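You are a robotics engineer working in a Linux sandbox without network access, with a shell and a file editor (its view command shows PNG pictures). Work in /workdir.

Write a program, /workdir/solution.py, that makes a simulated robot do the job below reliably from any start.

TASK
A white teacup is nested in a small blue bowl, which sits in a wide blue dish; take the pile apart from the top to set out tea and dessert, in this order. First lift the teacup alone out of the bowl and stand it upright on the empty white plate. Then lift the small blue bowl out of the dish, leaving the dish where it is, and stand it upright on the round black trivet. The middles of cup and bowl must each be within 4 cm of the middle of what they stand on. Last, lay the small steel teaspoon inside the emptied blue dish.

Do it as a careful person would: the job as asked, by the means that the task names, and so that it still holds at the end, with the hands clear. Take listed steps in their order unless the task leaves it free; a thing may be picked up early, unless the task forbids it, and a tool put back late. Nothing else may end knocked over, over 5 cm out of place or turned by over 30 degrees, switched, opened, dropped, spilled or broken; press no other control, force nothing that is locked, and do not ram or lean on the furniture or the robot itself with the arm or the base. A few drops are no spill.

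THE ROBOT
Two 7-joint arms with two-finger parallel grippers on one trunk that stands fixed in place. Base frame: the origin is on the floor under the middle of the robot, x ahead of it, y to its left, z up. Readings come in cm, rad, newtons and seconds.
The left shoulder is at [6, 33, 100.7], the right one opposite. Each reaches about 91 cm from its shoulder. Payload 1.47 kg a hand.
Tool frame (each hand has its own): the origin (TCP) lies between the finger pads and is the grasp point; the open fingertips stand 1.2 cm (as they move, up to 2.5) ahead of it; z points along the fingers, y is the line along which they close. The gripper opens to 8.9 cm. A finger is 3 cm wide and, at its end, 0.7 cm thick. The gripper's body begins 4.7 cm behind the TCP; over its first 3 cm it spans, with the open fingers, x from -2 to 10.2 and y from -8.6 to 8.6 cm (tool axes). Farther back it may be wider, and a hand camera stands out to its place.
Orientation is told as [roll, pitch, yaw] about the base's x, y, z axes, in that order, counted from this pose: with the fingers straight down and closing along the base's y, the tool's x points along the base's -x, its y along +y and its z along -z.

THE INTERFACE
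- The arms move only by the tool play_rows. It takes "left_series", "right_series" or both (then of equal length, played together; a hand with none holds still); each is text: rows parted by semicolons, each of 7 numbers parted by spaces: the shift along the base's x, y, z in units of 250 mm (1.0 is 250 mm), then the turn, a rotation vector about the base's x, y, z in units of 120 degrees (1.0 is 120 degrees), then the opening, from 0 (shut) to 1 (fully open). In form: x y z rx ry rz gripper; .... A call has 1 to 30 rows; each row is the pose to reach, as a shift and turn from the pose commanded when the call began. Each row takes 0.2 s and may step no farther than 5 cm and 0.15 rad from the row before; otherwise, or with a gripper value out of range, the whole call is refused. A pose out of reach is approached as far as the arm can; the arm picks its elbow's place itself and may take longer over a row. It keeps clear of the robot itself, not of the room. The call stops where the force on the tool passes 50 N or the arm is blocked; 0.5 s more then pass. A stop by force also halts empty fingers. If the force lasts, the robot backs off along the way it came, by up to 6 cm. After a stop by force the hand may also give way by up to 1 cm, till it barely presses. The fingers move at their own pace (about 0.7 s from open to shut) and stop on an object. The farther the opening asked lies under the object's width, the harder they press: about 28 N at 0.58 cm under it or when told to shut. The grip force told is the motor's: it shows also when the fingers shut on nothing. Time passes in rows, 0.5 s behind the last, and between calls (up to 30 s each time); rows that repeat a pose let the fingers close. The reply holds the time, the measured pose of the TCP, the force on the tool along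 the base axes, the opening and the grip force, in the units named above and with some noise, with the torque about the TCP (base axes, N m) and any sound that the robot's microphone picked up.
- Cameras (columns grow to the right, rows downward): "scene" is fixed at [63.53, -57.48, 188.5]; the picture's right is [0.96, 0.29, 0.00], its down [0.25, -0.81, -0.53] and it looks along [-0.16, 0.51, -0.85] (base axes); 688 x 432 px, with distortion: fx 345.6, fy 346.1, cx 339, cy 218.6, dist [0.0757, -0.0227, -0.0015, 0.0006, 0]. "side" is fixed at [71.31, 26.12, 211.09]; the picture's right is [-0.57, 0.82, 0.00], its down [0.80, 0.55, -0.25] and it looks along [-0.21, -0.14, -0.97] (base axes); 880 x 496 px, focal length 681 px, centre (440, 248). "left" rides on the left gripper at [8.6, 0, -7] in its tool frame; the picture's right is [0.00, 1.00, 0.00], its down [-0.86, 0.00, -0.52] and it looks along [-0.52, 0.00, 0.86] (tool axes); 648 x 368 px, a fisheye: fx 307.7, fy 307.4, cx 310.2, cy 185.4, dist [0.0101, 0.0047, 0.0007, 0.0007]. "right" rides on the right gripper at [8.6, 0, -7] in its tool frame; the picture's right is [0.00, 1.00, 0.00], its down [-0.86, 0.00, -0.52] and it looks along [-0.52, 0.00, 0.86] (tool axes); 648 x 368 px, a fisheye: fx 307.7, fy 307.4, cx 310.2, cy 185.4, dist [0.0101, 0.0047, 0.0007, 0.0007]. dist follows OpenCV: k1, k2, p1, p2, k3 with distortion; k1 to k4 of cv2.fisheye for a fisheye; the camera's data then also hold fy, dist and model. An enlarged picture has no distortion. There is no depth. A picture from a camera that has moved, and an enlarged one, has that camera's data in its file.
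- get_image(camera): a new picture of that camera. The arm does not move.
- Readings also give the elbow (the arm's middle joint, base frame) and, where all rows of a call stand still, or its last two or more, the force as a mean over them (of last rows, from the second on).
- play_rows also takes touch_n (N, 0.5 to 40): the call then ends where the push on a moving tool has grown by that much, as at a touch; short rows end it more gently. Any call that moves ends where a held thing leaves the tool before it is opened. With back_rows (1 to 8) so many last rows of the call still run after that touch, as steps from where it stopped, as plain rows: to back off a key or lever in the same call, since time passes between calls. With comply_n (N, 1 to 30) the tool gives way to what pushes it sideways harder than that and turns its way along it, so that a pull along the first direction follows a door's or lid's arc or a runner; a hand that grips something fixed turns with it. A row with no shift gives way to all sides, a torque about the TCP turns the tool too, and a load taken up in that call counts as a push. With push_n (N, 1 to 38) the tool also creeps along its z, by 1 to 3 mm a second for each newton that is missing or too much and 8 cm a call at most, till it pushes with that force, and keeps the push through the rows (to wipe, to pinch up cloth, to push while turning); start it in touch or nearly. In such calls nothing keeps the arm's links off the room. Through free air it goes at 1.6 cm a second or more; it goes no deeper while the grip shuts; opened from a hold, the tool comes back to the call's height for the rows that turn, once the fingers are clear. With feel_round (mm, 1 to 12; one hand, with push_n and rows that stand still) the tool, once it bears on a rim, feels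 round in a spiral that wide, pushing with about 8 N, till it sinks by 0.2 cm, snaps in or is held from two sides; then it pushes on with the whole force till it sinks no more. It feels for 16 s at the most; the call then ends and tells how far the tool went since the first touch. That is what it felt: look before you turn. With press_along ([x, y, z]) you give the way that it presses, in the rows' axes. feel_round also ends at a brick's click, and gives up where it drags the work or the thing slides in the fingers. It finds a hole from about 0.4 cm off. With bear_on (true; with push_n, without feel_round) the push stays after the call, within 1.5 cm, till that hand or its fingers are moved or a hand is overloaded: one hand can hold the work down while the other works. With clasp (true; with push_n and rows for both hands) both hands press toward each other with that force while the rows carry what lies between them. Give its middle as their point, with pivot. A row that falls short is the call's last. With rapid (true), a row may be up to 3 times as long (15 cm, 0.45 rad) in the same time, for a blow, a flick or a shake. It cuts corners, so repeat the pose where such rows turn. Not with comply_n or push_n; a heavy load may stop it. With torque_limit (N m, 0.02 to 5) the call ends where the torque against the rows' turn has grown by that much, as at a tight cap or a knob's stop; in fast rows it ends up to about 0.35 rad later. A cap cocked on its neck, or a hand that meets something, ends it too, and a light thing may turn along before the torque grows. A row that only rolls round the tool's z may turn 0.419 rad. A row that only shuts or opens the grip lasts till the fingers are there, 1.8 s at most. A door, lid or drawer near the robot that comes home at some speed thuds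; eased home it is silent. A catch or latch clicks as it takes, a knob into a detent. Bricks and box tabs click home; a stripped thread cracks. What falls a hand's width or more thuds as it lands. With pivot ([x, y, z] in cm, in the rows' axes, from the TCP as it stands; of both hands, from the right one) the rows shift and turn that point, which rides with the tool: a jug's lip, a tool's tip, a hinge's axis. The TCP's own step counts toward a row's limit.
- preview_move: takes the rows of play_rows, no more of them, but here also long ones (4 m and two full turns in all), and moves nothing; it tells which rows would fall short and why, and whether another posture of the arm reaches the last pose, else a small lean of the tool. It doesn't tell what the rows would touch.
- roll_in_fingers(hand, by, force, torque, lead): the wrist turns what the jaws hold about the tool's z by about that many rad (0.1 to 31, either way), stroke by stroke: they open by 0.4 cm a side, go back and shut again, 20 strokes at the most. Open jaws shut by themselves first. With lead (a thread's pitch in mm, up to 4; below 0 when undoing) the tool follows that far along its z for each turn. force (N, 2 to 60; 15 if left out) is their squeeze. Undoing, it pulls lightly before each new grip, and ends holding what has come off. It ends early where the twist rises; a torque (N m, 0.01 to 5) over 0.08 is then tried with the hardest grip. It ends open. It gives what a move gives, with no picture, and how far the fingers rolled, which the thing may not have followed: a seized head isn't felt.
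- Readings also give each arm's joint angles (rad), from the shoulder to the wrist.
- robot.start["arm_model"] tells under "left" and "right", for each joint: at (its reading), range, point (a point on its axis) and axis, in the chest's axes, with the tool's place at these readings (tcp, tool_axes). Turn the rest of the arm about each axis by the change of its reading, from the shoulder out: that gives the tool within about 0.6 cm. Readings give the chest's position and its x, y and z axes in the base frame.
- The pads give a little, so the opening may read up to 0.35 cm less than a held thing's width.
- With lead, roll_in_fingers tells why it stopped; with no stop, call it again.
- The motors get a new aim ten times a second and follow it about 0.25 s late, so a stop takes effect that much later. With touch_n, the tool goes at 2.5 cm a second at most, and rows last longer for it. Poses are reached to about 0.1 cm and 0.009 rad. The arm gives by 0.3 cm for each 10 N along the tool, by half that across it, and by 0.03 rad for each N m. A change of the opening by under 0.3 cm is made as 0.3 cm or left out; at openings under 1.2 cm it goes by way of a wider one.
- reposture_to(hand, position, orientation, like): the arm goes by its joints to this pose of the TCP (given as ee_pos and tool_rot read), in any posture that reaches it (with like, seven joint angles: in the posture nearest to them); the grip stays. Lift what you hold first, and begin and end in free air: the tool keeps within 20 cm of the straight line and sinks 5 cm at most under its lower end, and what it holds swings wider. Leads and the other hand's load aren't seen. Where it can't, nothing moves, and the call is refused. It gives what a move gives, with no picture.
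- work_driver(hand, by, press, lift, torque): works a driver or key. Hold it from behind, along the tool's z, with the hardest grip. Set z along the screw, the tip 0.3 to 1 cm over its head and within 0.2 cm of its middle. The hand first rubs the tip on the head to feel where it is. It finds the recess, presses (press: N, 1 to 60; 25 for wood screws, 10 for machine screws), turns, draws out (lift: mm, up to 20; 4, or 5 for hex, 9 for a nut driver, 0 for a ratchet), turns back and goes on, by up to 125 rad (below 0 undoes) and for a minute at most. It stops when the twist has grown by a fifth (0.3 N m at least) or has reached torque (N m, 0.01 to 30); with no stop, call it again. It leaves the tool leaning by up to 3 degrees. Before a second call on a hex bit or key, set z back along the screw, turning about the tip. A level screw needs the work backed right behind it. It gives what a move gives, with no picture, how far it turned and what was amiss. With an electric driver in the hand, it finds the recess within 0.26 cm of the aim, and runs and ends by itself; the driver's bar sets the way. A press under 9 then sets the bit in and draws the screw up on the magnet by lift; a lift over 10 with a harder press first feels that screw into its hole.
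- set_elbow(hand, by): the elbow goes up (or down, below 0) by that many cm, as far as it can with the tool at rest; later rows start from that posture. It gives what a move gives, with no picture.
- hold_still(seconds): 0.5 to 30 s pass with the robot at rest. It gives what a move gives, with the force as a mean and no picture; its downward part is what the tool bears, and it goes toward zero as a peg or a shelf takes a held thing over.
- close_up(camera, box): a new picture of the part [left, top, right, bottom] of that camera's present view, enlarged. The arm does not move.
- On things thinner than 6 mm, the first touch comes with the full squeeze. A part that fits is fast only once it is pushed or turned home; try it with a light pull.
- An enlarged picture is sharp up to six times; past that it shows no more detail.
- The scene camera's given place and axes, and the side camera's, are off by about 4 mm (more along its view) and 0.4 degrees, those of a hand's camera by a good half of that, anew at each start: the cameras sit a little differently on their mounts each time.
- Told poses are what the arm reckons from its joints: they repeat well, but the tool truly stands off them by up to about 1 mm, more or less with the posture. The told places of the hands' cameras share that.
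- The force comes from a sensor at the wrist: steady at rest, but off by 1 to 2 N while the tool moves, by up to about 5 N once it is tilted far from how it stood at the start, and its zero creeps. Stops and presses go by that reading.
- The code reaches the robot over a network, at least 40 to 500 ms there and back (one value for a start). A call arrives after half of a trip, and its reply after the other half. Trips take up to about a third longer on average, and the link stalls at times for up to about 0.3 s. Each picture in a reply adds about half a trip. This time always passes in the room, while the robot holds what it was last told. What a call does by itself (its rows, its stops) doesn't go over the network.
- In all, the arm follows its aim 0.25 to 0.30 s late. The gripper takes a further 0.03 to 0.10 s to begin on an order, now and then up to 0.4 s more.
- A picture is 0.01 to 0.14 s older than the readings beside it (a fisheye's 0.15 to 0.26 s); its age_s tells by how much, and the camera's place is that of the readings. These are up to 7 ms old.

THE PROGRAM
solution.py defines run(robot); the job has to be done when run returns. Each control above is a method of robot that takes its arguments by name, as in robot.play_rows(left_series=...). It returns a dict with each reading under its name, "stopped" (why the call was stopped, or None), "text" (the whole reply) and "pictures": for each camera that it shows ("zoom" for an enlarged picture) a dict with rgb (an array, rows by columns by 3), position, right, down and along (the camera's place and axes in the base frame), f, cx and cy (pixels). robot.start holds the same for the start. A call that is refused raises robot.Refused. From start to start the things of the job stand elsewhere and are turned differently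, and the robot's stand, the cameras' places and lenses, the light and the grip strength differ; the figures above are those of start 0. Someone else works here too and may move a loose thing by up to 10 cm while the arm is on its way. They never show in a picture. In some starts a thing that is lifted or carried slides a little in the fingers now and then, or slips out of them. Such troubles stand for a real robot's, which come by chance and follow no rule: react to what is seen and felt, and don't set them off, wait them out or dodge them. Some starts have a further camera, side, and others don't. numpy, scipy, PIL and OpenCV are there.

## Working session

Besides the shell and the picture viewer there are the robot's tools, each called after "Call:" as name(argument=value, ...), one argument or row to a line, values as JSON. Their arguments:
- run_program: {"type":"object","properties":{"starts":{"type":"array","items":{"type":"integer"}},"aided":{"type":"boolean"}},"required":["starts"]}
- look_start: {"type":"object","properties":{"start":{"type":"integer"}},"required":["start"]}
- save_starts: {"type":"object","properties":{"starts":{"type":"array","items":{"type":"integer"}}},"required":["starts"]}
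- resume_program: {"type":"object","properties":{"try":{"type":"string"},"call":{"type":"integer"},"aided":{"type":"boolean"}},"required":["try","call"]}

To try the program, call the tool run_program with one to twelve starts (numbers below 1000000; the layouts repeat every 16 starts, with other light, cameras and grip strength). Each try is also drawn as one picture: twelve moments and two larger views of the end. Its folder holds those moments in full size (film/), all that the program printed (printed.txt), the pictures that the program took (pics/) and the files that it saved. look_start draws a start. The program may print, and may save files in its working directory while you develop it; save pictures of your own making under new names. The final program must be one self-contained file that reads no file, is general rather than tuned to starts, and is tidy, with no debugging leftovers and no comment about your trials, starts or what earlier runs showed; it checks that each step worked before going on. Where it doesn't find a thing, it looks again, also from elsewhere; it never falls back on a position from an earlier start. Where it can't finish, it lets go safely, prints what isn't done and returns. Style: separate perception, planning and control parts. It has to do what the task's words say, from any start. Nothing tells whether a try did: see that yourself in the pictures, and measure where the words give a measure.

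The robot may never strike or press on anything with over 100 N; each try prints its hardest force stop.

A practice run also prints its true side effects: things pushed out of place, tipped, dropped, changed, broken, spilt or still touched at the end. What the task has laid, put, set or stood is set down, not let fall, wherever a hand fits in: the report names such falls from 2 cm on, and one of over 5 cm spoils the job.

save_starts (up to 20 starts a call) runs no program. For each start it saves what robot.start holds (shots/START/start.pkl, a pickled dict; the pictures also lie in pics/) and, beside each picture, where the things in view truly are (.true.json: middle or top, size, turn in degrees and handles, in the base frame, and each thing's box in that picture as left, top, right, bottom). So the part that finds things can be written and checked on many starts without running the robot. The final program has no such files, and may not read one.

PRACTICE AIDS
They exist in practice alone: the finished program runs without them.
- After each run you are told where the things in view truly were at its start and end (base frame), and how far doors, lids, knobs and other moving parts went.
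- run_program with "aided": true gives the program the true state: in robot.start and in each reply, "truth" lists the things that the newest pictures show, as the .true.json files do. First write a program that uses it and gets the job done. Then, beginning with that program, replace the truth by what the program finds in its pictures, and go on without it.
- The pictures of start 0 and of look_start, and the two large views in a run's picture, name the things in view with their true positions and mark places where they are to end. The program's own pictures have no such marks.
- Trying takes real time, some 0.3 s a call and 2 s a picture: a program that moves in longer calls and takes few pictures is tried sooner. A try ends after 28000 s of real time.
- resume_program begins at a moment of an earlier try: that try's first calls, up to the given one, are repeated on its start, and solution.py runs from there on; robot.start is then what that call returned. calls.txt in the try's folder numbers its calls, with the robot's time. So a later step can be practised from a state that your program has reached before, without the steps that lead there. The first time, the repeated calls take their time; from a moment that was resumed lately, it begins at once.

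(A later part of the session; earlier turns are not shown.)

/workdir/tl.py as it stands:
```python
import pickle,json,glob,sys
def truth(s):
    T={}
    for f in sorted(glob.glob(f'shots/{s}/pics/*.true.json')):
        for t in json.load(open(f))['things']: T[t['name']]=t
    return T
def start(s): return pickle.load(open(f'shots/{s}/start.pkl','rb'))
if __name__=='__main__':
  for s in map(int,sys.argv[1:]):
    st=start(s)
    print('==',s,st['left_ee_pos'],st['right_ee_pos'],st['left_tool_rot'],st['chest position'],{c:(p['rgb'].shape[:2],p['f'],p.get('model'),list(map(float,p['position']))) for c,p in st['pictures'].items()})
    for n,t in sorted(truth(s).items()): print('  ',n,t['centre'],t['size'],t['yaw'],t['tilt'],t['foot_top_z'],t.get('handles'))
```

View /workdir/pics/m_scene0.png

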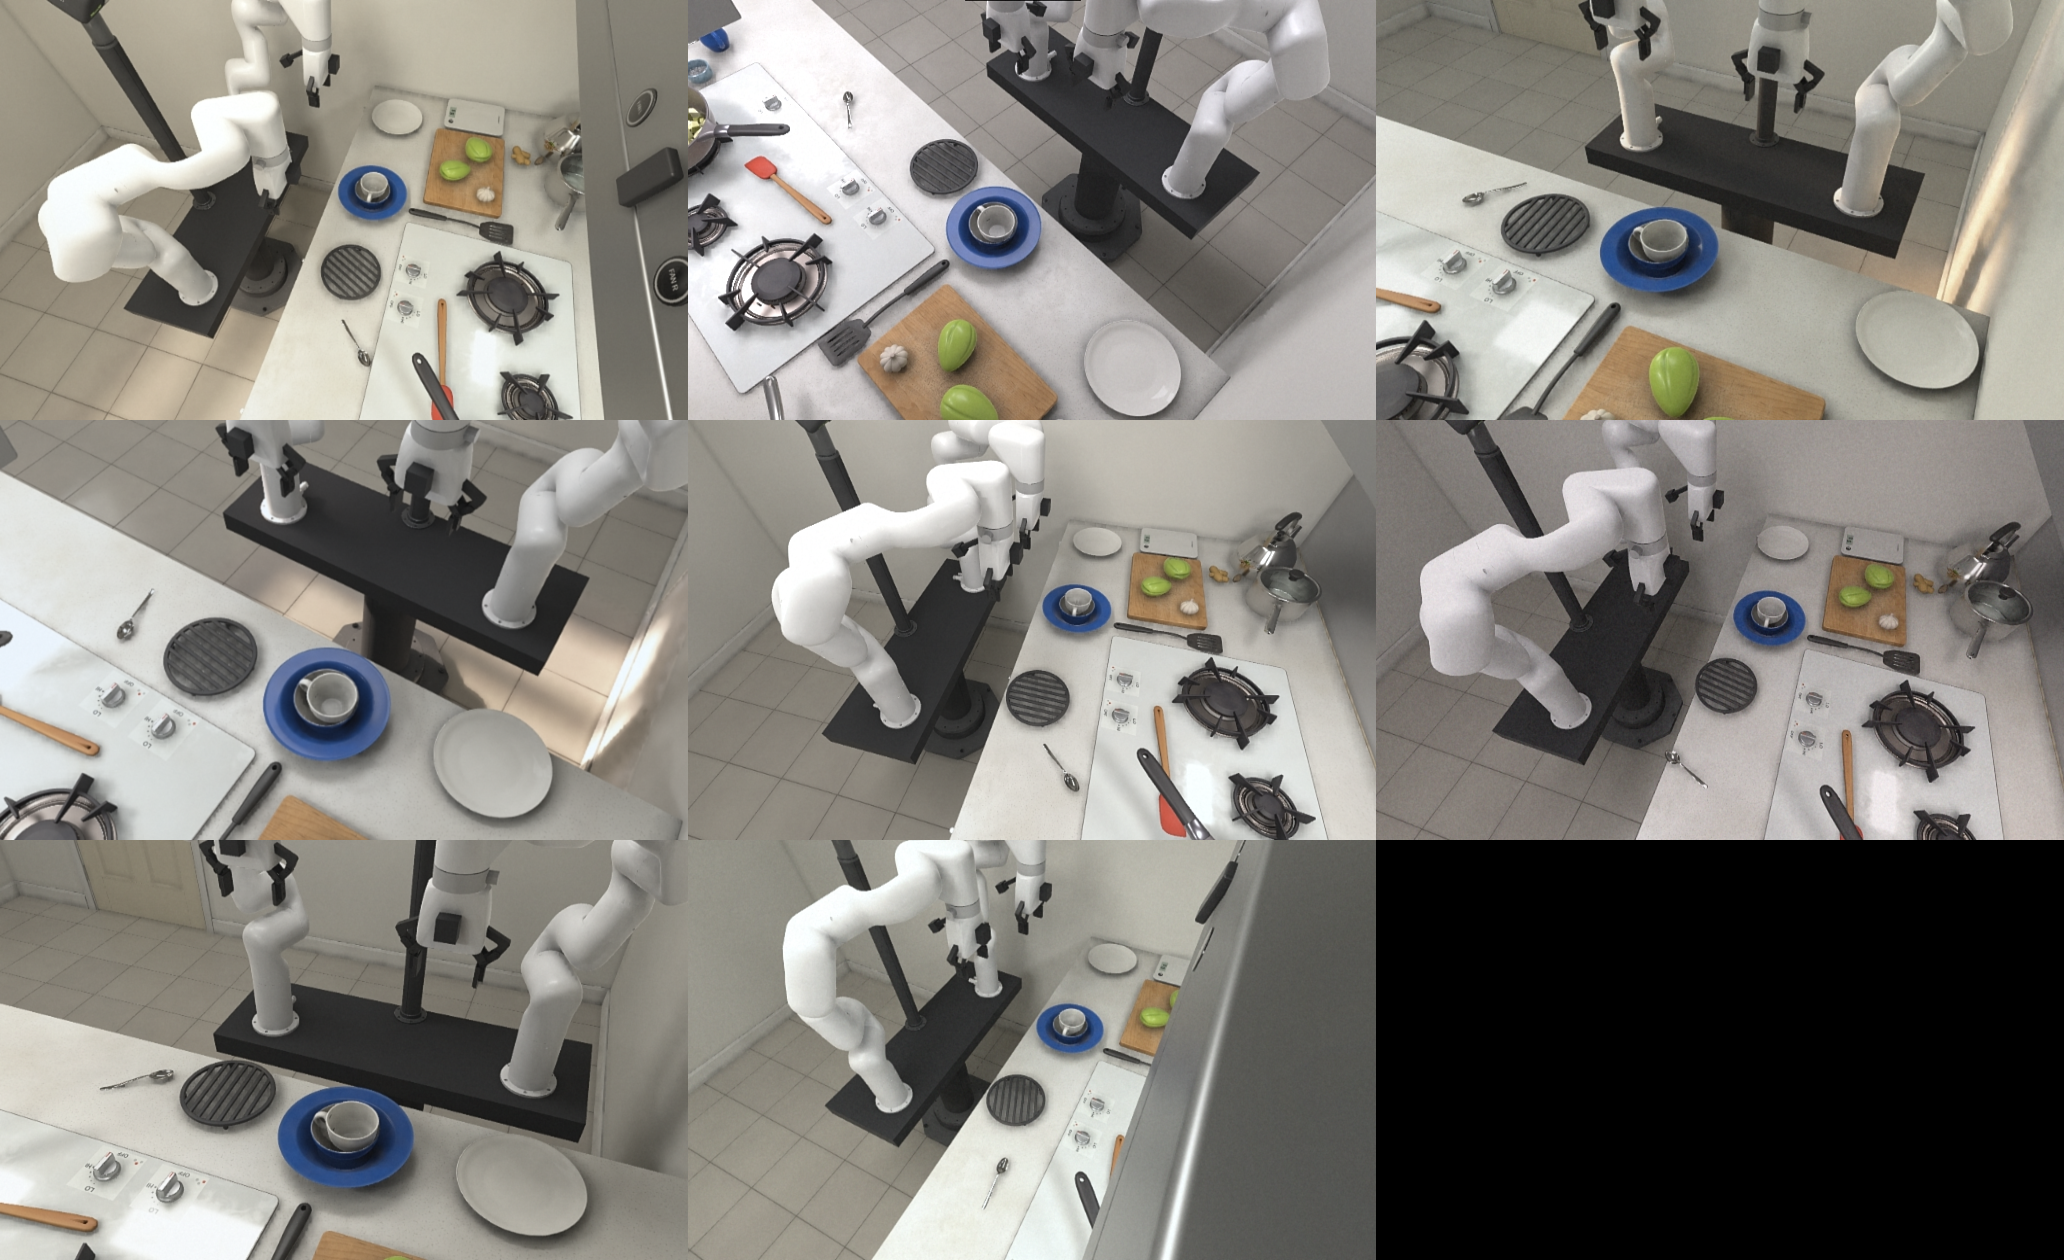

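View /workdir/pics/m_scene1.png

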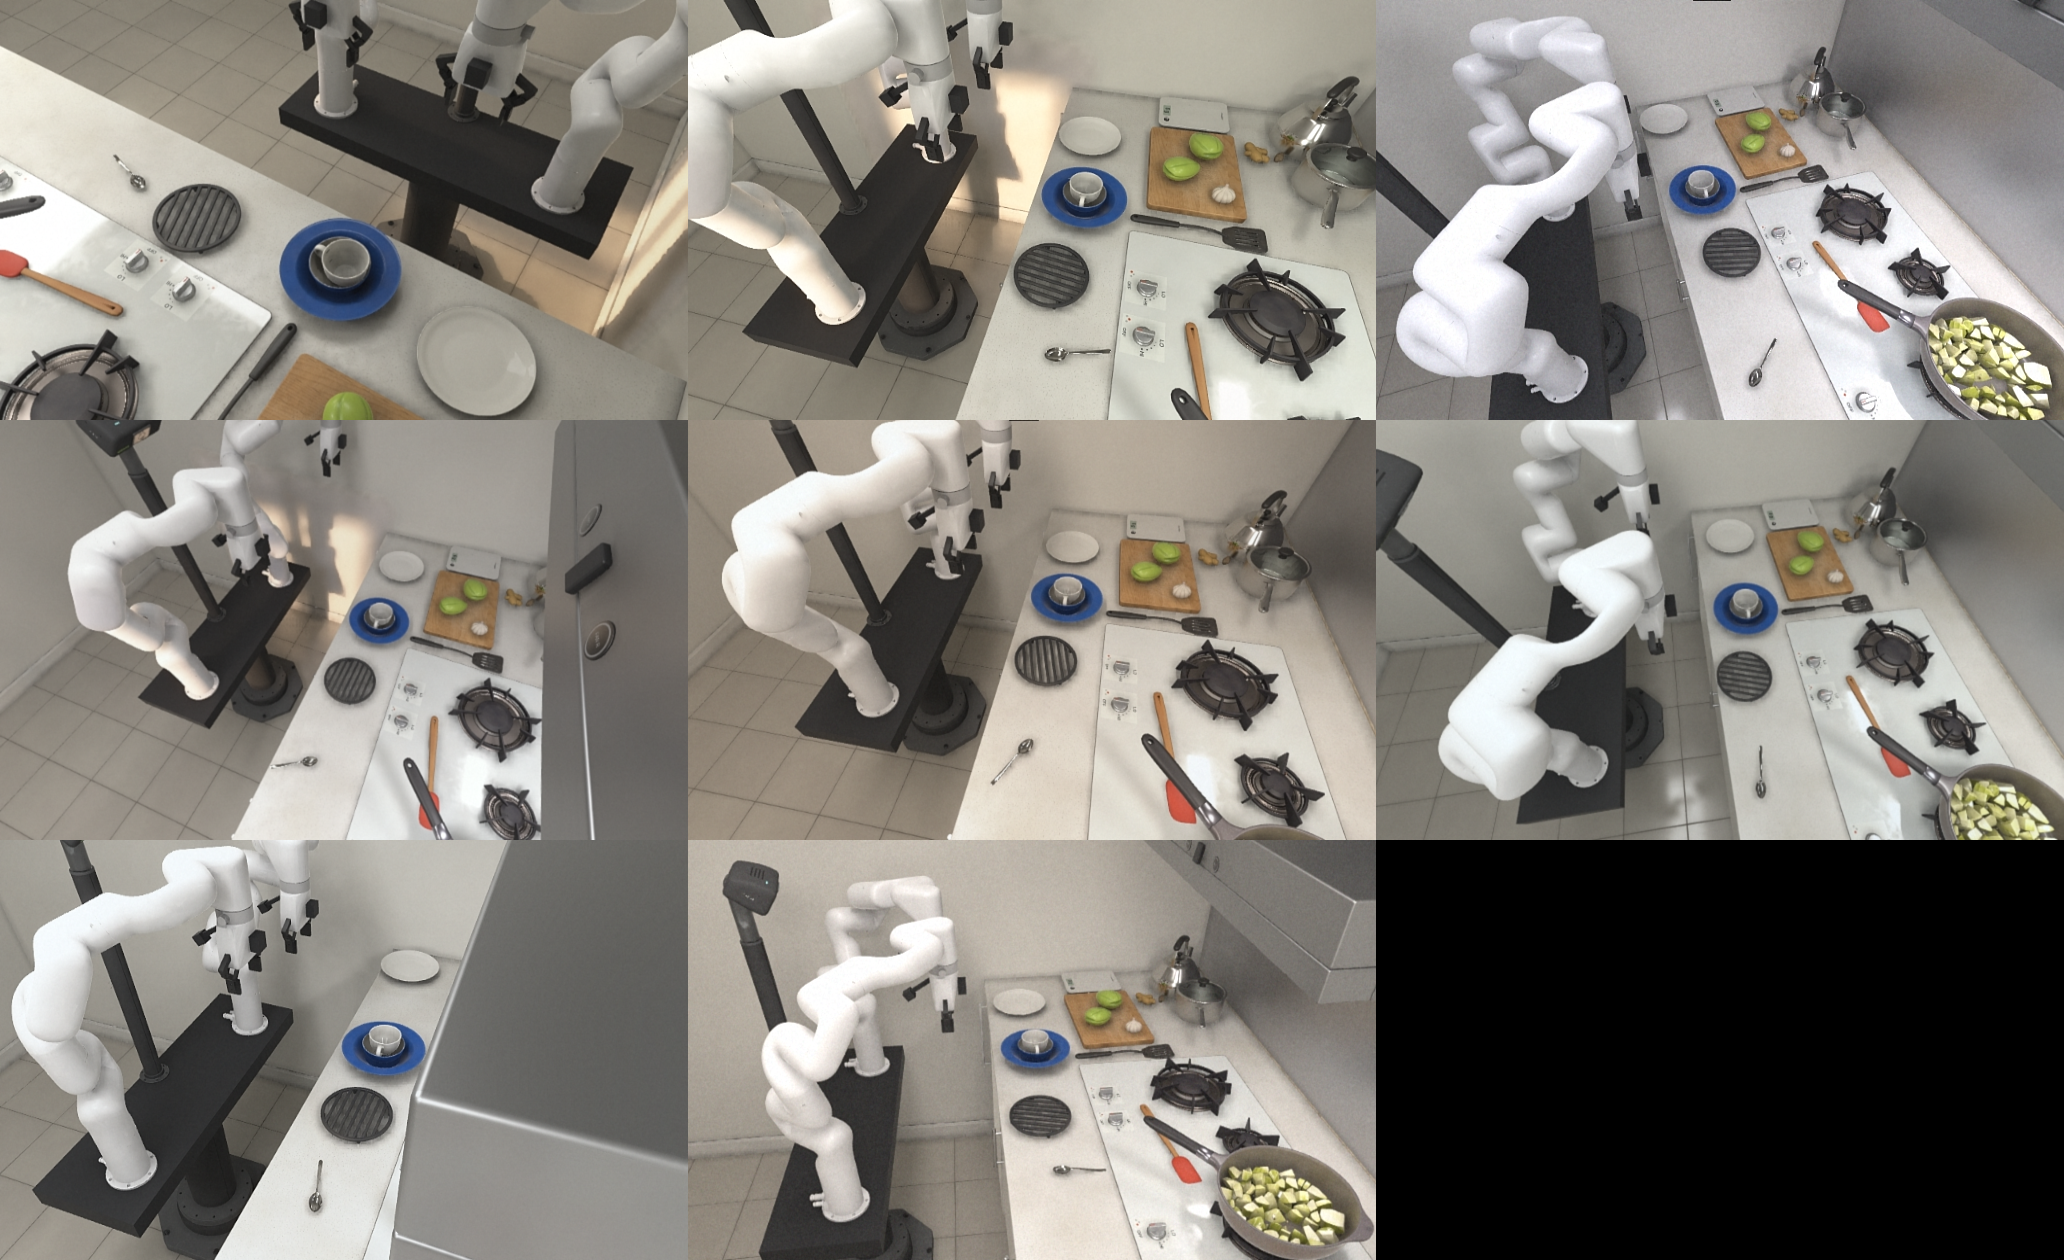

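View /workdir/pics/m_side0.png

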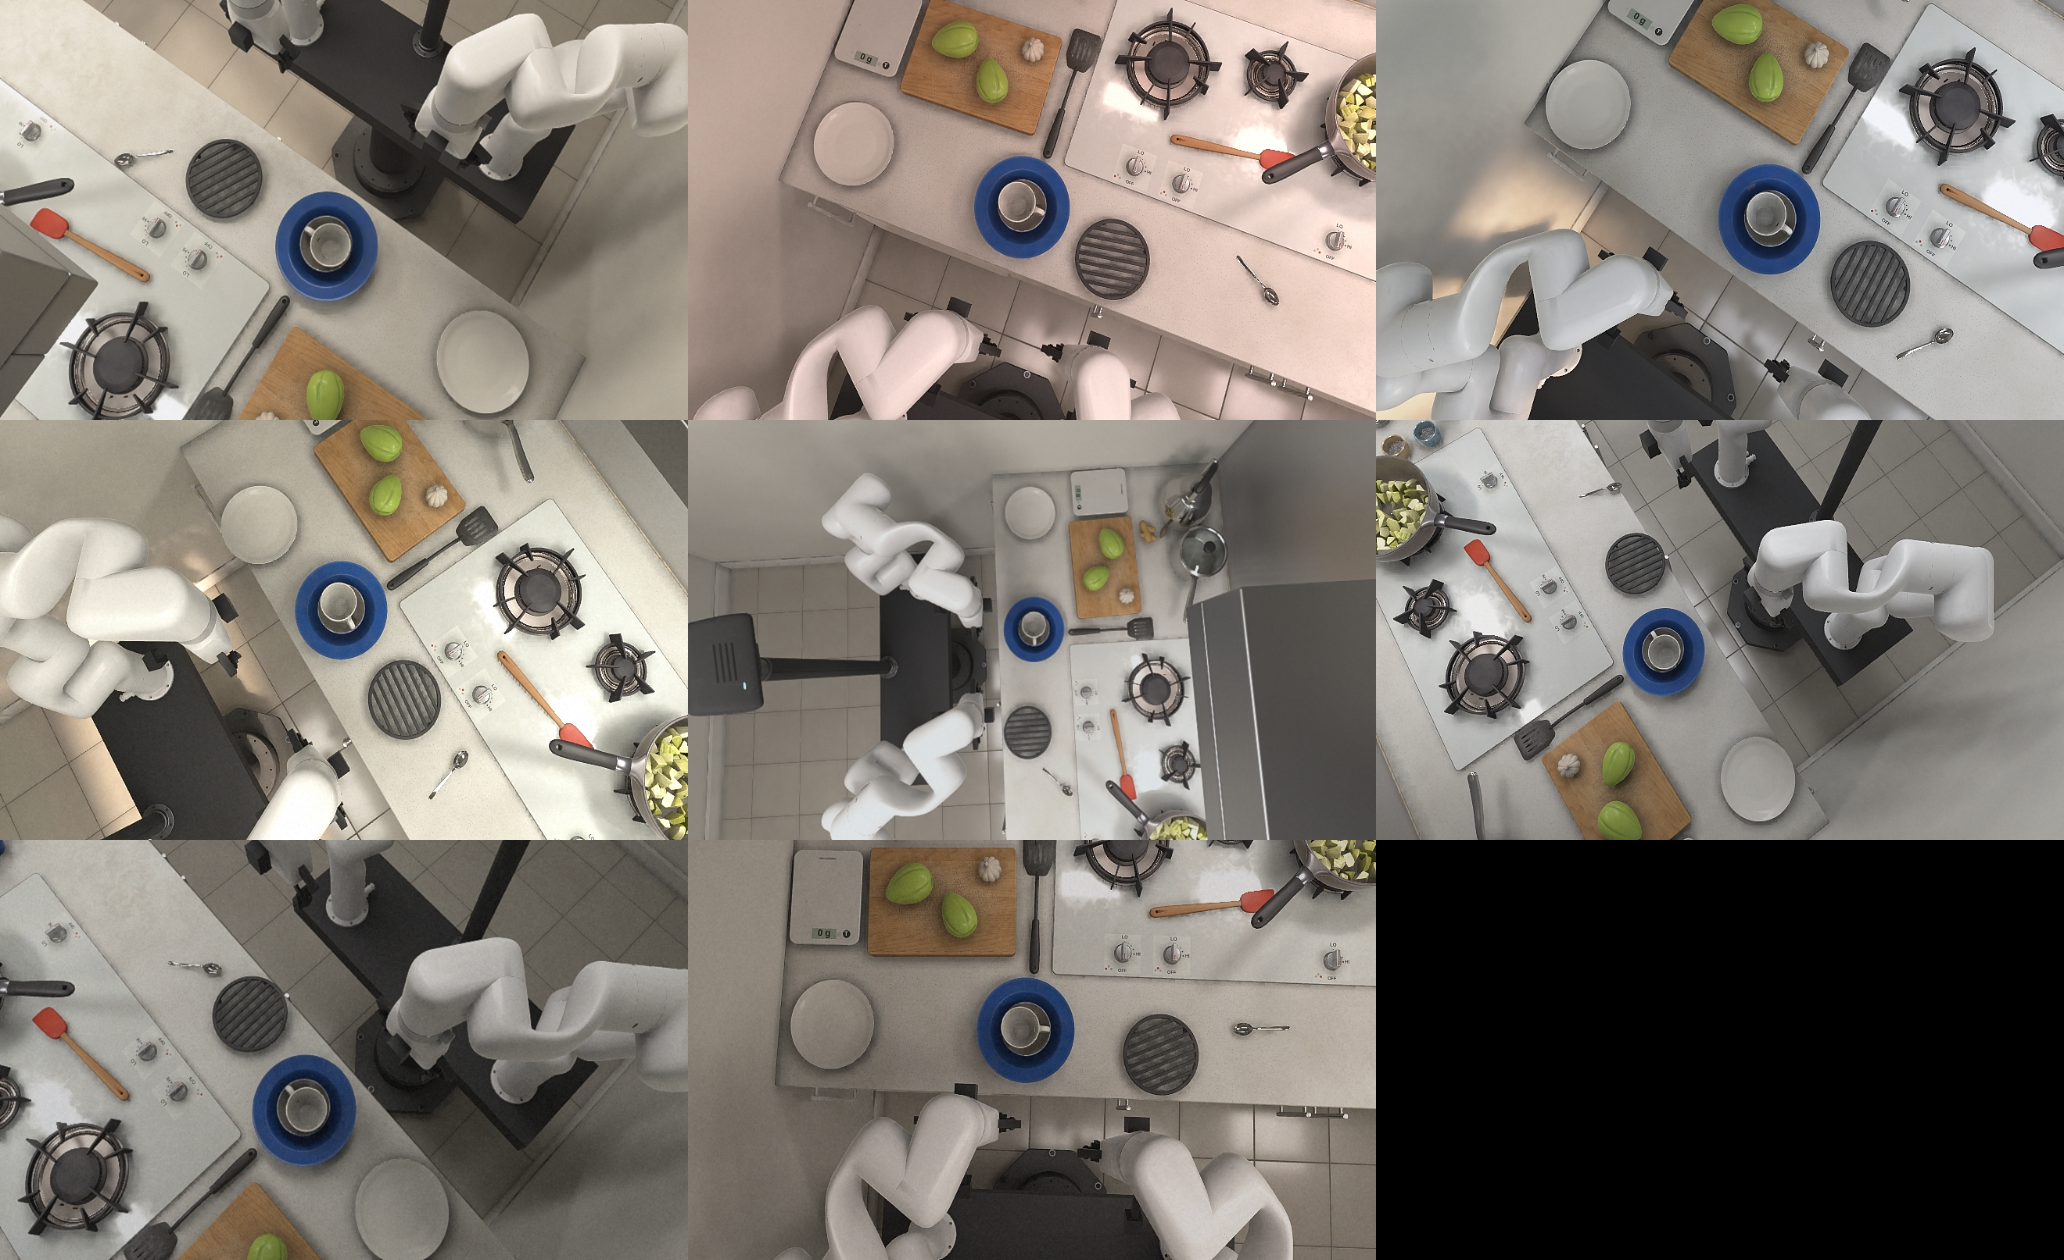

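```bash
cd /workdir; ls; ls pics
```

```text
pics
shots
start0
tl.py
m_scene0.png
m_scene1.png
m_side0.png
m_side1.png
```

```bash
cd /workdir; mkdir -p dev; cat > dev/lib0.py <<'E'
import numpy as np, pickle
from scipy.spatial.transform import Rotation as Rot
R0=np.array([[-1.,0,0],[0,1,0],[0,0,-1]])
class Bot:
    def __init__(s,robot):
        s.r=robot; s.last=robot.start; s.g={h:min(1,robot.start[h+'_grip_width']/8.88) for h in('left','right')}
    def pos(s,h): return np.array(s.last[h+'_ee_pos'],float)
    def rot(s,h): return Rot.from_euler('xyz',s.last[h+'_tool_rot'])
    def move(s,h,p=None,R=None,g=None,step=4.,hold=0,**kw):
        p0=s.pos(h); r0=s.rot(h)
        d=np.zeros(3) if p is None else np.array(p,float)-p0
        w=np.zeros(3) if R is None else (R*r0.inv()).as_rotvec()
        if g is not None: s.g[h]=g/8.9
        n=int(max(1,np.ceil(np.linalg.norm(d)/step),np.ceil(np.linalg.norm(w)/0.14)))
        n=min(n,30-hold)
        rows=[list(d*k/n/25)+list(w*k/n/np.radians(120))+[s.g[h]] for k in list(range(1,n+1))+[n]*hold]
        s.last=s.r.play_rows(**{h+'_series':';'.join(' '.join('%.5f'%v for v in r) for r in rows)},**kw)
        L=s.last
        print(h,'->',p,g,kw,'t',L['time_s'],L[h+'_ee_pos'],L[h+'_tool_rot'],'F',L[h+'_contact_force'],'T',L[h+'_ft_torque'],'w',L[h+'_grip_width'],L[h+'_grip_force'],'elb',L[h+'_elbow'],'stop',L['stopped'])
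        return L
def E(r=0,p=0,y=0): return Rot.from_euler('xyz',[r,p,y],degrees=True)
def proj(pic,P):
    d=np.atleast_2d(P)-np.array(pic['position']); x,y,z=d@np.array(pic['right']),d@np.array(pic['down']),d@np.array(pic['along'])
    if pic.get('model')=='fisheye':
        r=np.hypot(x,y)+1e-9; t=np.arctan2(r,z); k=pic['dist']; td=t*(1+k[0]*t**2+k[1]*t**4+k[2]*t**6+k[3]*t**8); a,b=x/r*td,y/r*td
    else:
        a,b=x/z,y/z
        if pic.get('model')=='radial':
            k1,k2,p1,p2,k3=pic['dist']; r2=a*a+b*b; g=1+k1*r2+k2*r2**2+k3*r2**3
            a,b=a*g+2*p1*a*b+p2*(r2+2*a*a),b*g+p1*(r2+2*b*b)+2*p2*a*b
    return np.stack([pic['cx']+pic['f']*a,pic['cy']+pic.get('fy',pic['f'])*b],-1)
def zoom(robot,cam,pic,c,r):
    c=np.array(c,float); q=proj(pic,[c+[a*r,b*r,0] for a in(-1,1) for b in(-1,1)])
    H,W=pic['rgb'].shape[:2]
    box=[int(max(0,q[:,0].min())),int(max(0,q[:,1].min())),int(min(W,q[:,0].max())),int(min(H,q[:,1].max()))]
    o=robot.close_up(camera=cam,box=box); z=o['pictures']['zoom']
    print('zoom',cam,box,z['rgb'].shape,{k:v for k,v in z.items() if k!='rgb'})
    return z
E
cat dev/lib0.py > solution.py; cat >> solution.py <<'E'
def run(robot):
    b=Bot(robot); T={t['name']:t for t in robot.start['truth']}
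    print(T)
    c=np.array(T['serving dish']['centre']); sp=np.array(T['teaspoon']['centre']); pl=np.array(T['side plate']['centre'])
    P=robot.start['pictures']
    zoom(robot,'scene',P['scene'],c,12); zoom(robot,'side',P['side'],c,10); zoom(robot,'scene',P['scene'],sp,8); zoom(robot,'side',P['side'],sp,7)
    o=b.move('left',[c[0]-2,c[1],114],E()); print(o['text'], o.keys(), o['pictures'].keys())
    o=robot.get_image(camera='left'); print(o['text'],o.keys())
    zoom(robot,'left',o['pictures']['left'],c+[0,0,4],7)
    b.move('left',[c[0],c[1],108],E(0,0,90))
    o=robot.get_image(camera='left')
    zoom(robot,'left',o['pictures']['left'],c+[0,0,4],7)
    b.move('left',[c[0],c[1]-20,103],E(0,-35,90))
    o=robot.get_image(camera='left')
    b.move('left',[c[0],c[1],115],E(0,0,90))
    b.move('left',[pl[0],pl[1]-8,112],E(0,0,90))
    o=robot.get_image(camera='left')
    b.move('right',[sp[0]-2,sp[1],108],E())
    o=robot.get_image(camera='right')
    b.move('right',[sp[0]+2,sp[1],98],E())
    o=robot.get_image(camera='right')
    o=robot.get_image(camera='scene')
E
```

```text
(no output)
```

Call:
run_program(
  starts=[0],
  aided=true,
)

```text
start 0: the program ran to its end; ended at 19 s after 20 calls; force stops 0; side effects: none; picture: runs/002_start0/film.png
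truly, at the start (base frame, cm): teacup middle [54.0, 9.9, 95.1], turned -90.0 degrees; side plate middle [53.8, 51.0, 91.0], turned -48.0 degrees; rice bowl middle [54.0, 9.9, 93.3], turned -90.0 degrees; trivet middle [55.0, -18.9, 90.9], turned -27.0 degrees; teaspoon middle [61.7, -38.1, 90.7], turned -44.0 degrees; serving dish middle [54.0, 10.0, 92.2], turned -90.0 degrees
truly, at the end (base frame, cm): teacup middle [54.0, 9.9, 95.1], turned -90.0 degrees; side plate middle [53.8, 51.0, 91.0], turned -48.0 degrees; rice bowl middle [54.0, 9.9, 93.3], turned -90.0 degrees; trivet middle [55.0, -18.9, 90.9], turned -27.0 degrees; teaspoon middle [61.7, -38.1, 90.7], turned -44.0 degrees; serving dish middle [54.0, 10.0, 92.2], turned -90.0 degrees; middle burner knob middle [72.7, -25.0, 91.7], turned to 0.0 degrees (shut 0.0, open 170.0); red silicone spatula middle [84.3, -34.9, 91.2], turned -82.0 degrees; left burner knob middle [72.7, -13.0, 91.7], turned to 0.0 degrees (shut 0.0, open 170.0); right burner knob middle [72.7, -64.0, 91.7], turned to 0.0 degrees (shut 0.0, open 170.0); kitchen scale tare button middle [74.5, 54.4, 91.9], slid to -0.0 (shut 0.0, open 0.2); whole chayote middle [79.0, 27.1, 95.2], turned -150.0 degrees; whole chayote middle [85.0, 39.0, 95.5], turned -65.0 degrees; wooden board middle [83.0, 31.5, 91.1], turned -88.0 degrees; kitchen scale middle [83.0, 60.0, 90.9], turned -89.0 degrees; deep frying pan middle [93.5, -58.2, 100.0], turned 134.0 degrees
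truly, parts that move: left burner knob turns from 0 (shut) to 170 (open) degrees: 0 at the start, 0 to 0 on the way, 0 at the end; middle burner knob turns from 0 (shut) to 170 (open) degrees: 0 at the start, 0 to 0 on the way, 0 at the end; kitchen scale tare button slides from 0 (shut) to 2 (open) mm: -0 at the start, -0 to -0 on the way, -0 at the end; right burner knob turns from 0 (shut) to 170 (open) degrees: 0 at the start, 0 to 0 on the way, 0 at the end
, -2.423]
right_elbow: [5.4, -40.7, 129.42]
left joints allow a turn about the tool's z of: [0.175, -6.283]
chest position: [0.01, -0.0, 100.7]
chest axes: [[1.0, 0.0, 0.0], [0.0, 1.0, 0.0], [0.0, 0.0, 1.0]] dict_keys(['stopped', 'text', 'time_s', 'left_ee_pos', 'left_tool_rot', 'left_contact_force', 'left_ft_torque', 'left_grip_width', 'left_grip_force', 'left_joint angles', 'left_elbow', 'right_ee_pos', 'right_tool_rot', 'right_contact_force', 'right_ft_torque', 'right_grip_width', 'right_grip_force', 'right_joint angles', 'right_elbow', "left joints allow a turn about the tool's z of", 'chest position', 'chest axes', 'truth', 'pictures']) dict_keys([])
taken dict_keys(['stopped', 'text', 'taken', 'truth', 'pictures'])
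zoom left [224, 66, 395, 207] (648, 648, 3) {'position': array([ 43.29,   9.96, 121.19]), 'right': array([1.0e-04, 1.0e+00, 2.1e-03]), 'down': array([ 0.856 , -0.0011,  0.5168]), 'along': array([ 0.5168,  0.0017, -0.856 ]), 'f': 1079.2, 'cx': 326.7, 'cy': 511.4, 'age_s': 0.18}
left -> [np.float64(54.0), np.float64(10.0), 108] None {} t 7.3 [53.96, 9.99, 107.87] [0.0, -0.005, 1.571] F [-0.1, 0.3, 0.2] T [-0.05, -0.02, 0.0] w 8.88 0.0 elb [13.71, 23.2, 127.68] stop None
zoom left [193, 50, 421, 230] (648, 648, 3) {'position': array([ 53.81,   1.3 , 114.9 ]), 'right': array([-1.e+00, -1.e-03,  1.e-04]), 'down': array([-8.000e-04,  8.533e-01,  5.214e-01]), 'along': array([-7.000e-04,  5.214e-01, -8.533e-01]), 'f': 779.4, 'cx': 333.8, 'cy': 457.2, 'age_s': 0.179}
left -> [np.float64(54.0), np.float64(-10.0), 103] None {} t 9.1 [54.02, -2.52, 104.8] [-0.005, -0.381, 1.571] F [-0.2, 0.1, 0.7] T [-0.05, -0.01, -0.01] w 8.88 0.1 elb [25.41, 14.31, 113.2] stop None
left -> [np.float64(54.0), np.float64(10.0), 115] None {} t 11.8 [53.98, 9.98, 115.04] [0.005, -0.002, 1.569] F [-0.1, 0.3, 0.2] T [-0.05, -0.02, 0.01] w 8.88 0.1 elb [16.2, 23.69, 127.11] stop None
left -> [np.float64(53.8), np.float64(43.0), 112] None {} t 14.2 [53.74, 42.99, 111.96] [0.002, 0.007, 1.571] F [0.3, 0.1, -0.2] T [-0.01, 0.04, 0.0] w 8.88 0.2 elb [13.3, 32.28, 129.6] stop None
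right -> [np.float64(59.7), np.float64(-38.1), 108] None {} t 17.3 [59.67, -38.16, 107.96] [0.002, 0.004, -0.002] F [-0.5, -0.1, -0.1] T [-0.01, -0.08, 0.0] w 8.88 0.1 elb [17.91, -42.81, 126.09] stop None
right -> [np.float64(63.7), np.float64(-38.1), 98] None {} t 18.8 [63.71, -37.98, 98.01] [-0.003, -0.003, 0.005] F [0.1, 0.2, 0.0] T [-0.03, 0.01, 0.0] w 8.88 0.0 elb [21.5, -44.9, 123.1] stop None
```

```bash
cd /workdir; ls runs/002_start0 runs/002_start0/pics; cat runs/002_start0/calls.txt | cut -c1-200; head -30 runs/002_start0/printed.txt | cut -c1-400
```

```text
runs/002_start0:
calls.txt
film
film.png
pics
printed.txt
solution.py

runs/002_start0/pics:
000_left.json
000_left.png
000_right.json
000_right.png
000_scene.json
000_scene.png
000_side.json
000_side.png
001_zoom.json
001_zoom.png
002_zoom.json
002_zoom.png
003_zoom.json
003_zoom.png
004_zoom.json
004_zoom.png
006_left.json
006_left.png
007_zoom.json
007_zoom.png
010_left.json
010_left.png
011_zoom.json
011_zoom.png
013_left.json
013_left.png
017_left.json
017_left.png
019_right.json
019_right.png
021_right.json
021_right.png
022_scene.json
022_scene.png
1 0.1 s close_up
2 0.3 s close_up
3 0.4 s close_up
4 0.6 s close_up
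5 3.2 s play_rows
6 3.3 s get_image
7 3.5 s close_up
8 7.3 s play_rows
9 7.4 s get_image
10 7.6 s close_up
11 9.1 s play_rows
12 9.2 s get_image
13 11.8 s play_rows
14 14.2 s play_rows
15 14.3 s get_image
16 17.3 s play_rows
17 17.4 s get_image
18 18.8 s play_rows
19 18.9 s get_image
20 19.0 s get_image
{'teacup': {'name': 'teacup', 'centre': [54.0, 9.9, 95.1], 'size': [11.2, 8.6, 6.2], 'yaw': -90.0, 'tilt': 1, 'foot_top_z': [91.9, 98.3], 'handles': [[54.0, 4.7, 96.1]]}, 'side plate': {'name': 'side plate', 'centre': [53.8, 51.0, 91.0], 'size': [20.0, 19.7, 2.0], 'yaw': -48.0, 'tilt': 0, 'foot_top_z': [90.0, 92.0]}, 'rice bowl': {'name': 'rice bowl', 'centre': [54.0, 9.9, 93.3], 'size': [11.7, 11
zoom scene [326, 168, 412, 241] (433, 688, 3) {'position': array([ 63.53, -57.48, 188.5 ]), 'right': array([0.9557, 0.2943, 0.    ]), 'down': array([ 0.249 , -0.8085, -0.5332]), 'along': array([-0.1569,  0.5096, -0.846 ]), 'f': 2057.1, 'cx': 166.2, 'cy': 300.0, 'age_s': 0.104}
zoom side [341, 212, 498, 366] (496, 880, 3) {'position': array([ 71.31,  26.12, 211.09]), 'right': array([-0.5658,  0.8246,  0.    ]), 'down': array([ 0.7986,  0.548 , -0.2488]), 'along': array([-0.2052, -0.1408, -0.9686]), 'f': 2194.6, 'cx': 506.0, 'cy': 115.9, 'age_s': 0.113}
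zoom scene [315, 316, 389, 397] (433, 688, 3) {'position': array([ 63.53, -57.48, 188.5 ]), 'right': array([0.9557, 0.2943, 0.    ]), 'down': array([ 0.249 , -0.8085, -0.5332]), 'along': array([-0.1569,  0.5096, -0.846 ]), 'f': 1903.7, 'cx': 273.0, 'cy': -532.7, 'age_s': 0.1}
zoom side [133, 130, 238, 229] (496, 880, 3) {'position': array([ 71.31,  26.12, 211.09]), 'right': array([-0.5658,  0.8246,  0.    ]), 'down': array([ 0.7986,  0.548 , -0.2488]), 'along': array([-0.2052, -0.1408, -0.9686]), 'f': 3413.8, 'cx': 1715.1, 'cy': 591.2, 'age_s': 0.099}
left -> [np.float64(52.0), np.float64(10.0), 114] None {} t 3.2 [52.01, 10.06, 114.14] [0.001, 0.0, 0.0] F [0.2, 0.1, -0.1] T [-0.01, 0.03, 0.0] w 8.88 0.0 elb [13.9, 25.48, 128.41] stop None
time_s: 3.2
left_ee_pos: [52.01, 10.06, 114.14]
left_tool_rot: [0.001, 0.0, 0.0]
left_contact_force: [0.2, 0.1, -0.1]
left_ft_torque: [-0.01, 0.03, 0.0]
left_grip_width: 8.88
left_grip_force: 0.0
left_joint angles: [1.101, 0.227, -0.77, 1.325, 0.155, 1.653, -2.786]
left_elbow: [13.9, 25.48, 128.41]
right_ee_pos: [35.74, -16.08, 120.35]
right_tool_rot: [0.002, 0.0, -0.002]
right_contact_force: [-0.1, 0.1, -0.1]
right_ft_torque: [-0.01, -0.03, 0.01]
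right_grip_width: 8.88
right_grip_force: 0.0
right_joint angles: [1.185, -0.41, -0.457, 1.698, -0.182, 1.812, -2.423]
right_elbow: [5.4, -40.7, 129.42]
left joints allow a turn about the tool's z of: [0.175, -6.283]
chest position: [0.01, -0.0, 100.7]
chest axes: [[1.0, 0.0, 0.0], [0.0, 1.0, 0.0], [0.0, 0.0, 1.0]] dict_keys(['stopped', 'text', 'time_s', 'left_ee_pos', 'left_tool_rot', 'left_contact_force', 'left_ft_torque', 'left_grip_width', 'left_grip_force', 'left_joint angles', 'left_elbow', 'right_ee_pos', 'right_tool_rot', 'right_contact_force', 'right_ft_torque', 'right_grip_width', 'right_grip_force', 'right_joint angles', 'right_elbow'
taken dict_keys(['stopped', 'text', 'taken', 'truth', 'pictures'])
zoom left [224, 66, 395, 207] (648, 648, 3) {'position': array([ 43.29,   9.96, 121.19]), 'right': array([1.0e-04, 1.0e+00, 2.1e-03]), 'down': array([ 0.856 , -0.0011,  0.5168]), 'along': array([ 0.5168,  0.0017, -0.856 ]), 'f': 1079.2, 'cx': 326.7, 'cy': 511.4, 'age_s': 0.18}
left -> [np.float64(54.0), np.float64(10.0), 108] None {} t 7.3 [53.96, 9.99, 107.87] [0.0, -0.005, 1.571] F [-0.1, 0.3, 0.2] T [-0.05, -0.02, 0.0] w 8.88 0.0 elb [13.71, 23.2, 127.68] stop None
zoom left [193, 50, 421, 230] (648, 648, 3) {'position': array([ 53.81,   1.3 , 114.9 ]), 'right': array([-1.e+00, -1.e-03,  1.e-04]), 'down': array([-8.000e-04,  8.533e-01,  5.214e-01]), 'along': array([-7.000e-04,  5.214e-01, -8.533e-01]), 'f': 779.4, 'cx': 333.8, 'cy': 457.2, 'age_s': 0.179}
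```

```bash
cd /workdir; cat > mont.py <<'E'
import sys,cv2,numpy as np
def mont(ims,out,cols=3,W=640,H=420):
    T=[]
    for im in ims:
        if isinstance(im,str):
            n=im; im=cv2.imread(im)
        else: n=None
        s=min(W/im.shape[1],H/im.shape[0]); im=cv2.resize(im,None,fx=s,fy=s,interpolation=cv2.INTER_AREA if s<1 else cv2.INTER_CUBIC)[:H,:W]
        t=np.zeros((H,W,3),np.uint8); t[:im.shape[0],:im.shape[1]]=im
        if n: cv2.putText(t,n[-28:],(3,12),0,.4,(0,0,255),1)
        T.append(t)
    while len(T)%cols: T.append(np.zeros((H,W,3),np.uint8))
    cv2.imwrite(out,np.vstack([np.hstack(T[i:i+cols]) for i in range(0,len(T),cols)]))
if __name__=='__main__':
    mont(sys.argv[5:],sys.argv[1],int(sys.argv[2]),int(sys.argv[3]),int(sys.argv[4]))
E
cd runs/002_start0/pics; python3 /workdir/mont.py /workdir/pics/a.png 3 648 440 001_zoom.png 002_zoom.png 003_zoom.png 006_left.png 007_zoom.png 011_zoom.png 013_left.png 017_left.png 021_right.png
```

```text
(no output)
```

View /workdir/pics/a.png

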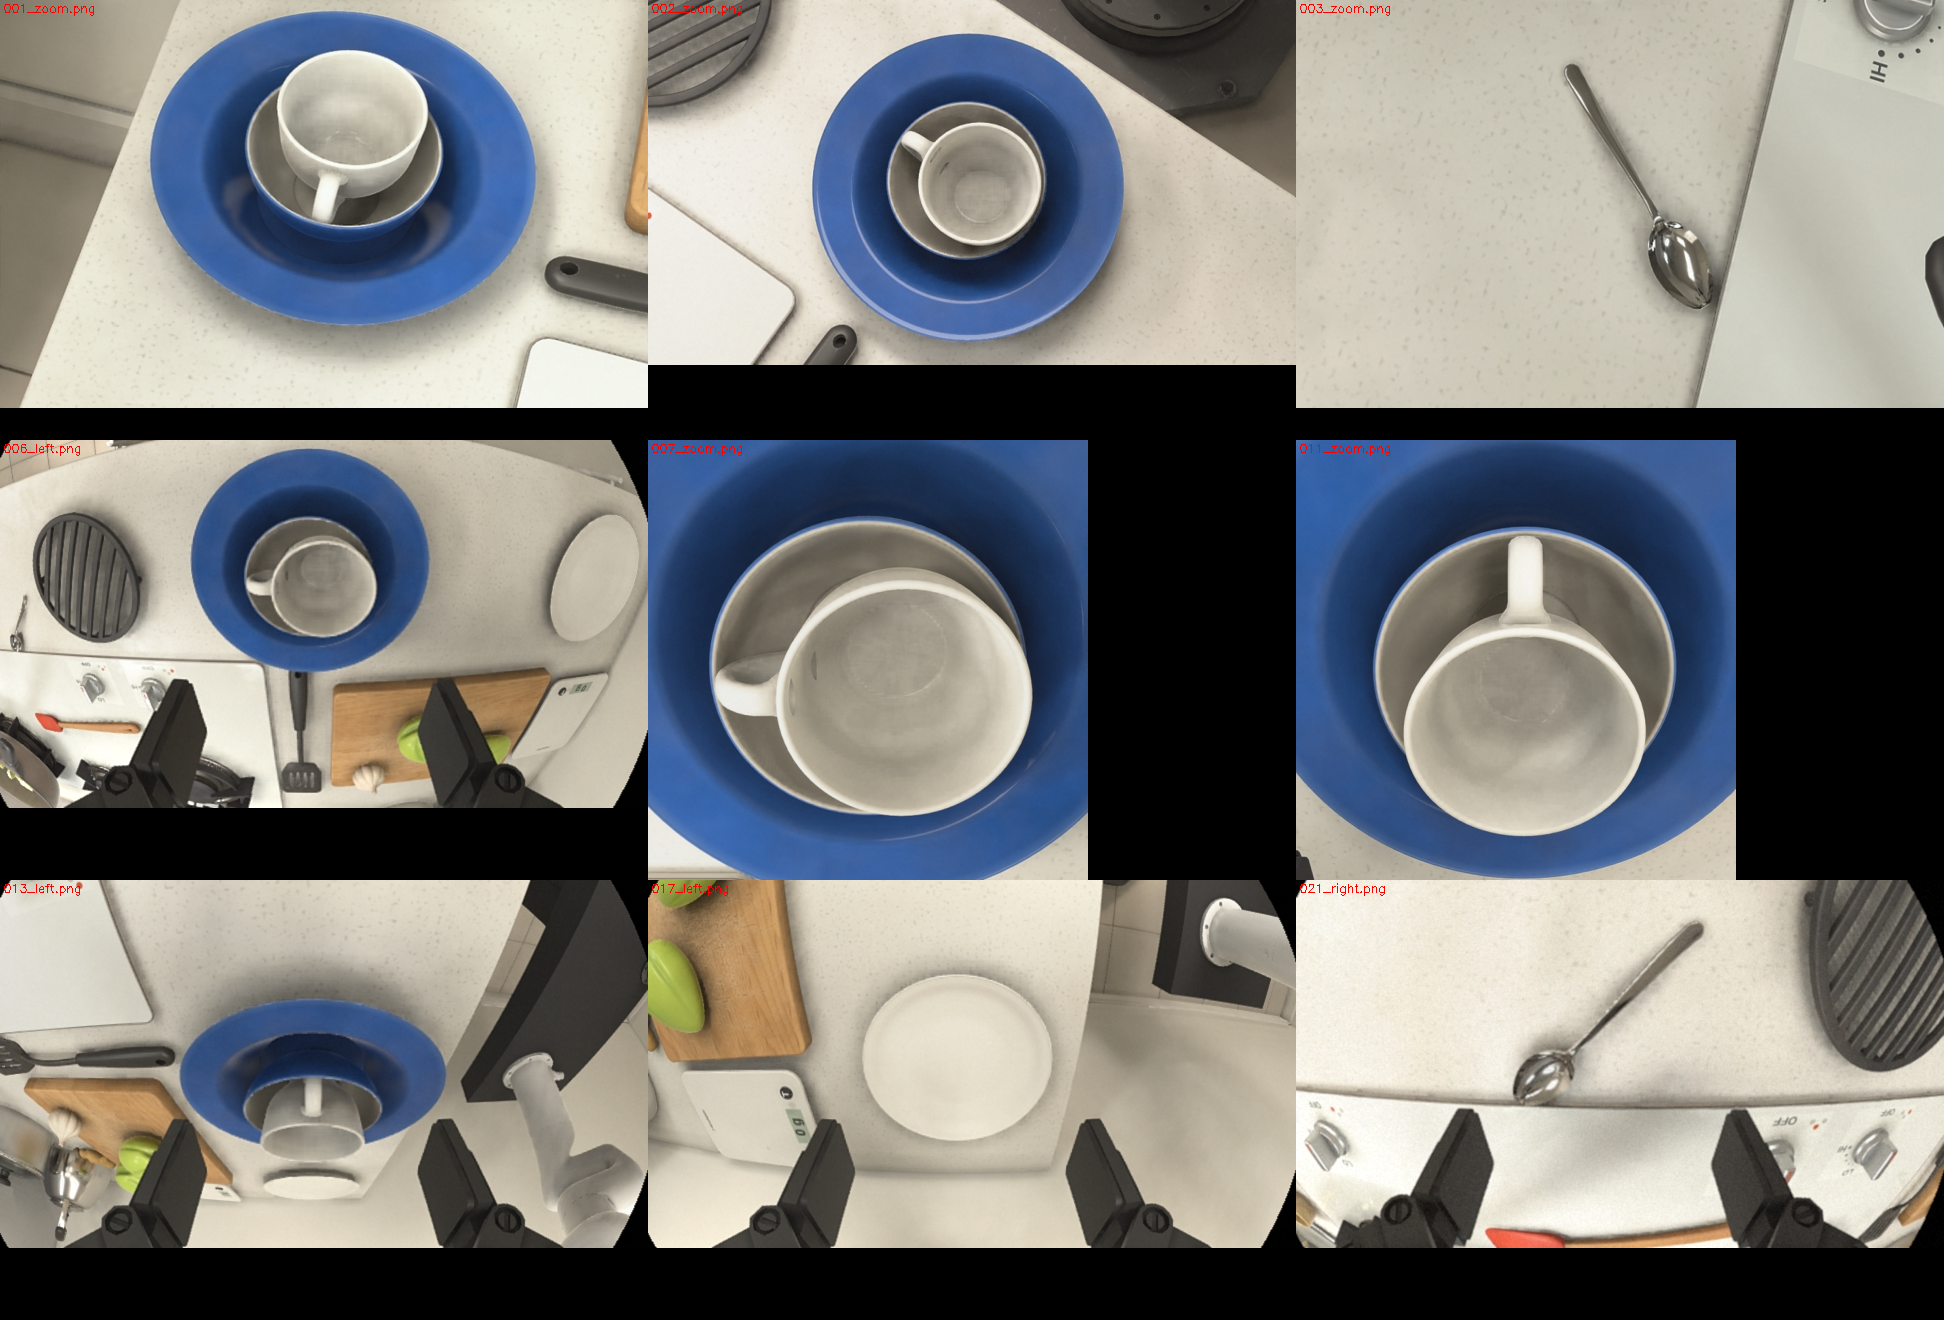

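```bash
cd /workdir; cat >> tl.py <<'E'

import numpy as np, cv2
def load(path):
    p=json.load(open(path[:-4]+'.json')); p={k:(np.array(v) if isinstance(v,list) else v) for k,v in p.items()}
    p['rgb']=cv2.imread(path)[:,:,::-1].copy(); return p
E
cat > dev/meas.py <<'E'
import sys; sys.path[:0]=['/workdir','/workdir/dev']
from tl import *; from lib0 import proj; from mont import mont
def top(pic,c,z,half,res):
    u=np.arange(-half,half+1e-6,res); X,Y=np.meshgrid(c[0]-u,c[1]-u,indexing='ij')
    q=proj(pic,np.stack([X.ravel(),Y.ravel(),np.full(X.size,z)],1)).reshape(*X.shape,2).astype(np.float32)
    return cv2.remap(pic['rgb'],q[...,0],q[...,1],cv2.INTER_LINEAR)
D='/workdir/runs/002_start0/pics/'
ims=[]
for z,cc,r,half in[(98.2,(54,11.2),4.3,7),(95.8,(54,9.9),5.8,7),(94.4,(54,10),11.4,13)]:
  for n in ['001_zoom','002_zoom','006_left','011_zoom']:
    res=half/230; im=top(load(D+n+'.png'),cc,z,half,res)[:,:,::-1].copy()
    for a in np.arange(0,6.28,.15): cv2.circle(im,(int(round(230+r/res*np.cos(a))),int(round(230+r/res*np.sin(a)))),1,(0,0,255),-1)
    for k in range(-int(half),int(half)+1): cv2.circle(im,(int(230+k/res),230),1,(0,255,0),-1);cv2.circle(im,(230,int(230+k/res)),1,(0,255,0),-1)
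    ims.append(im)
mont(ims,'/workdir/pics/a.png',4,461,461)
E
python3 dev/meas.py
```

```text
(no output)
```

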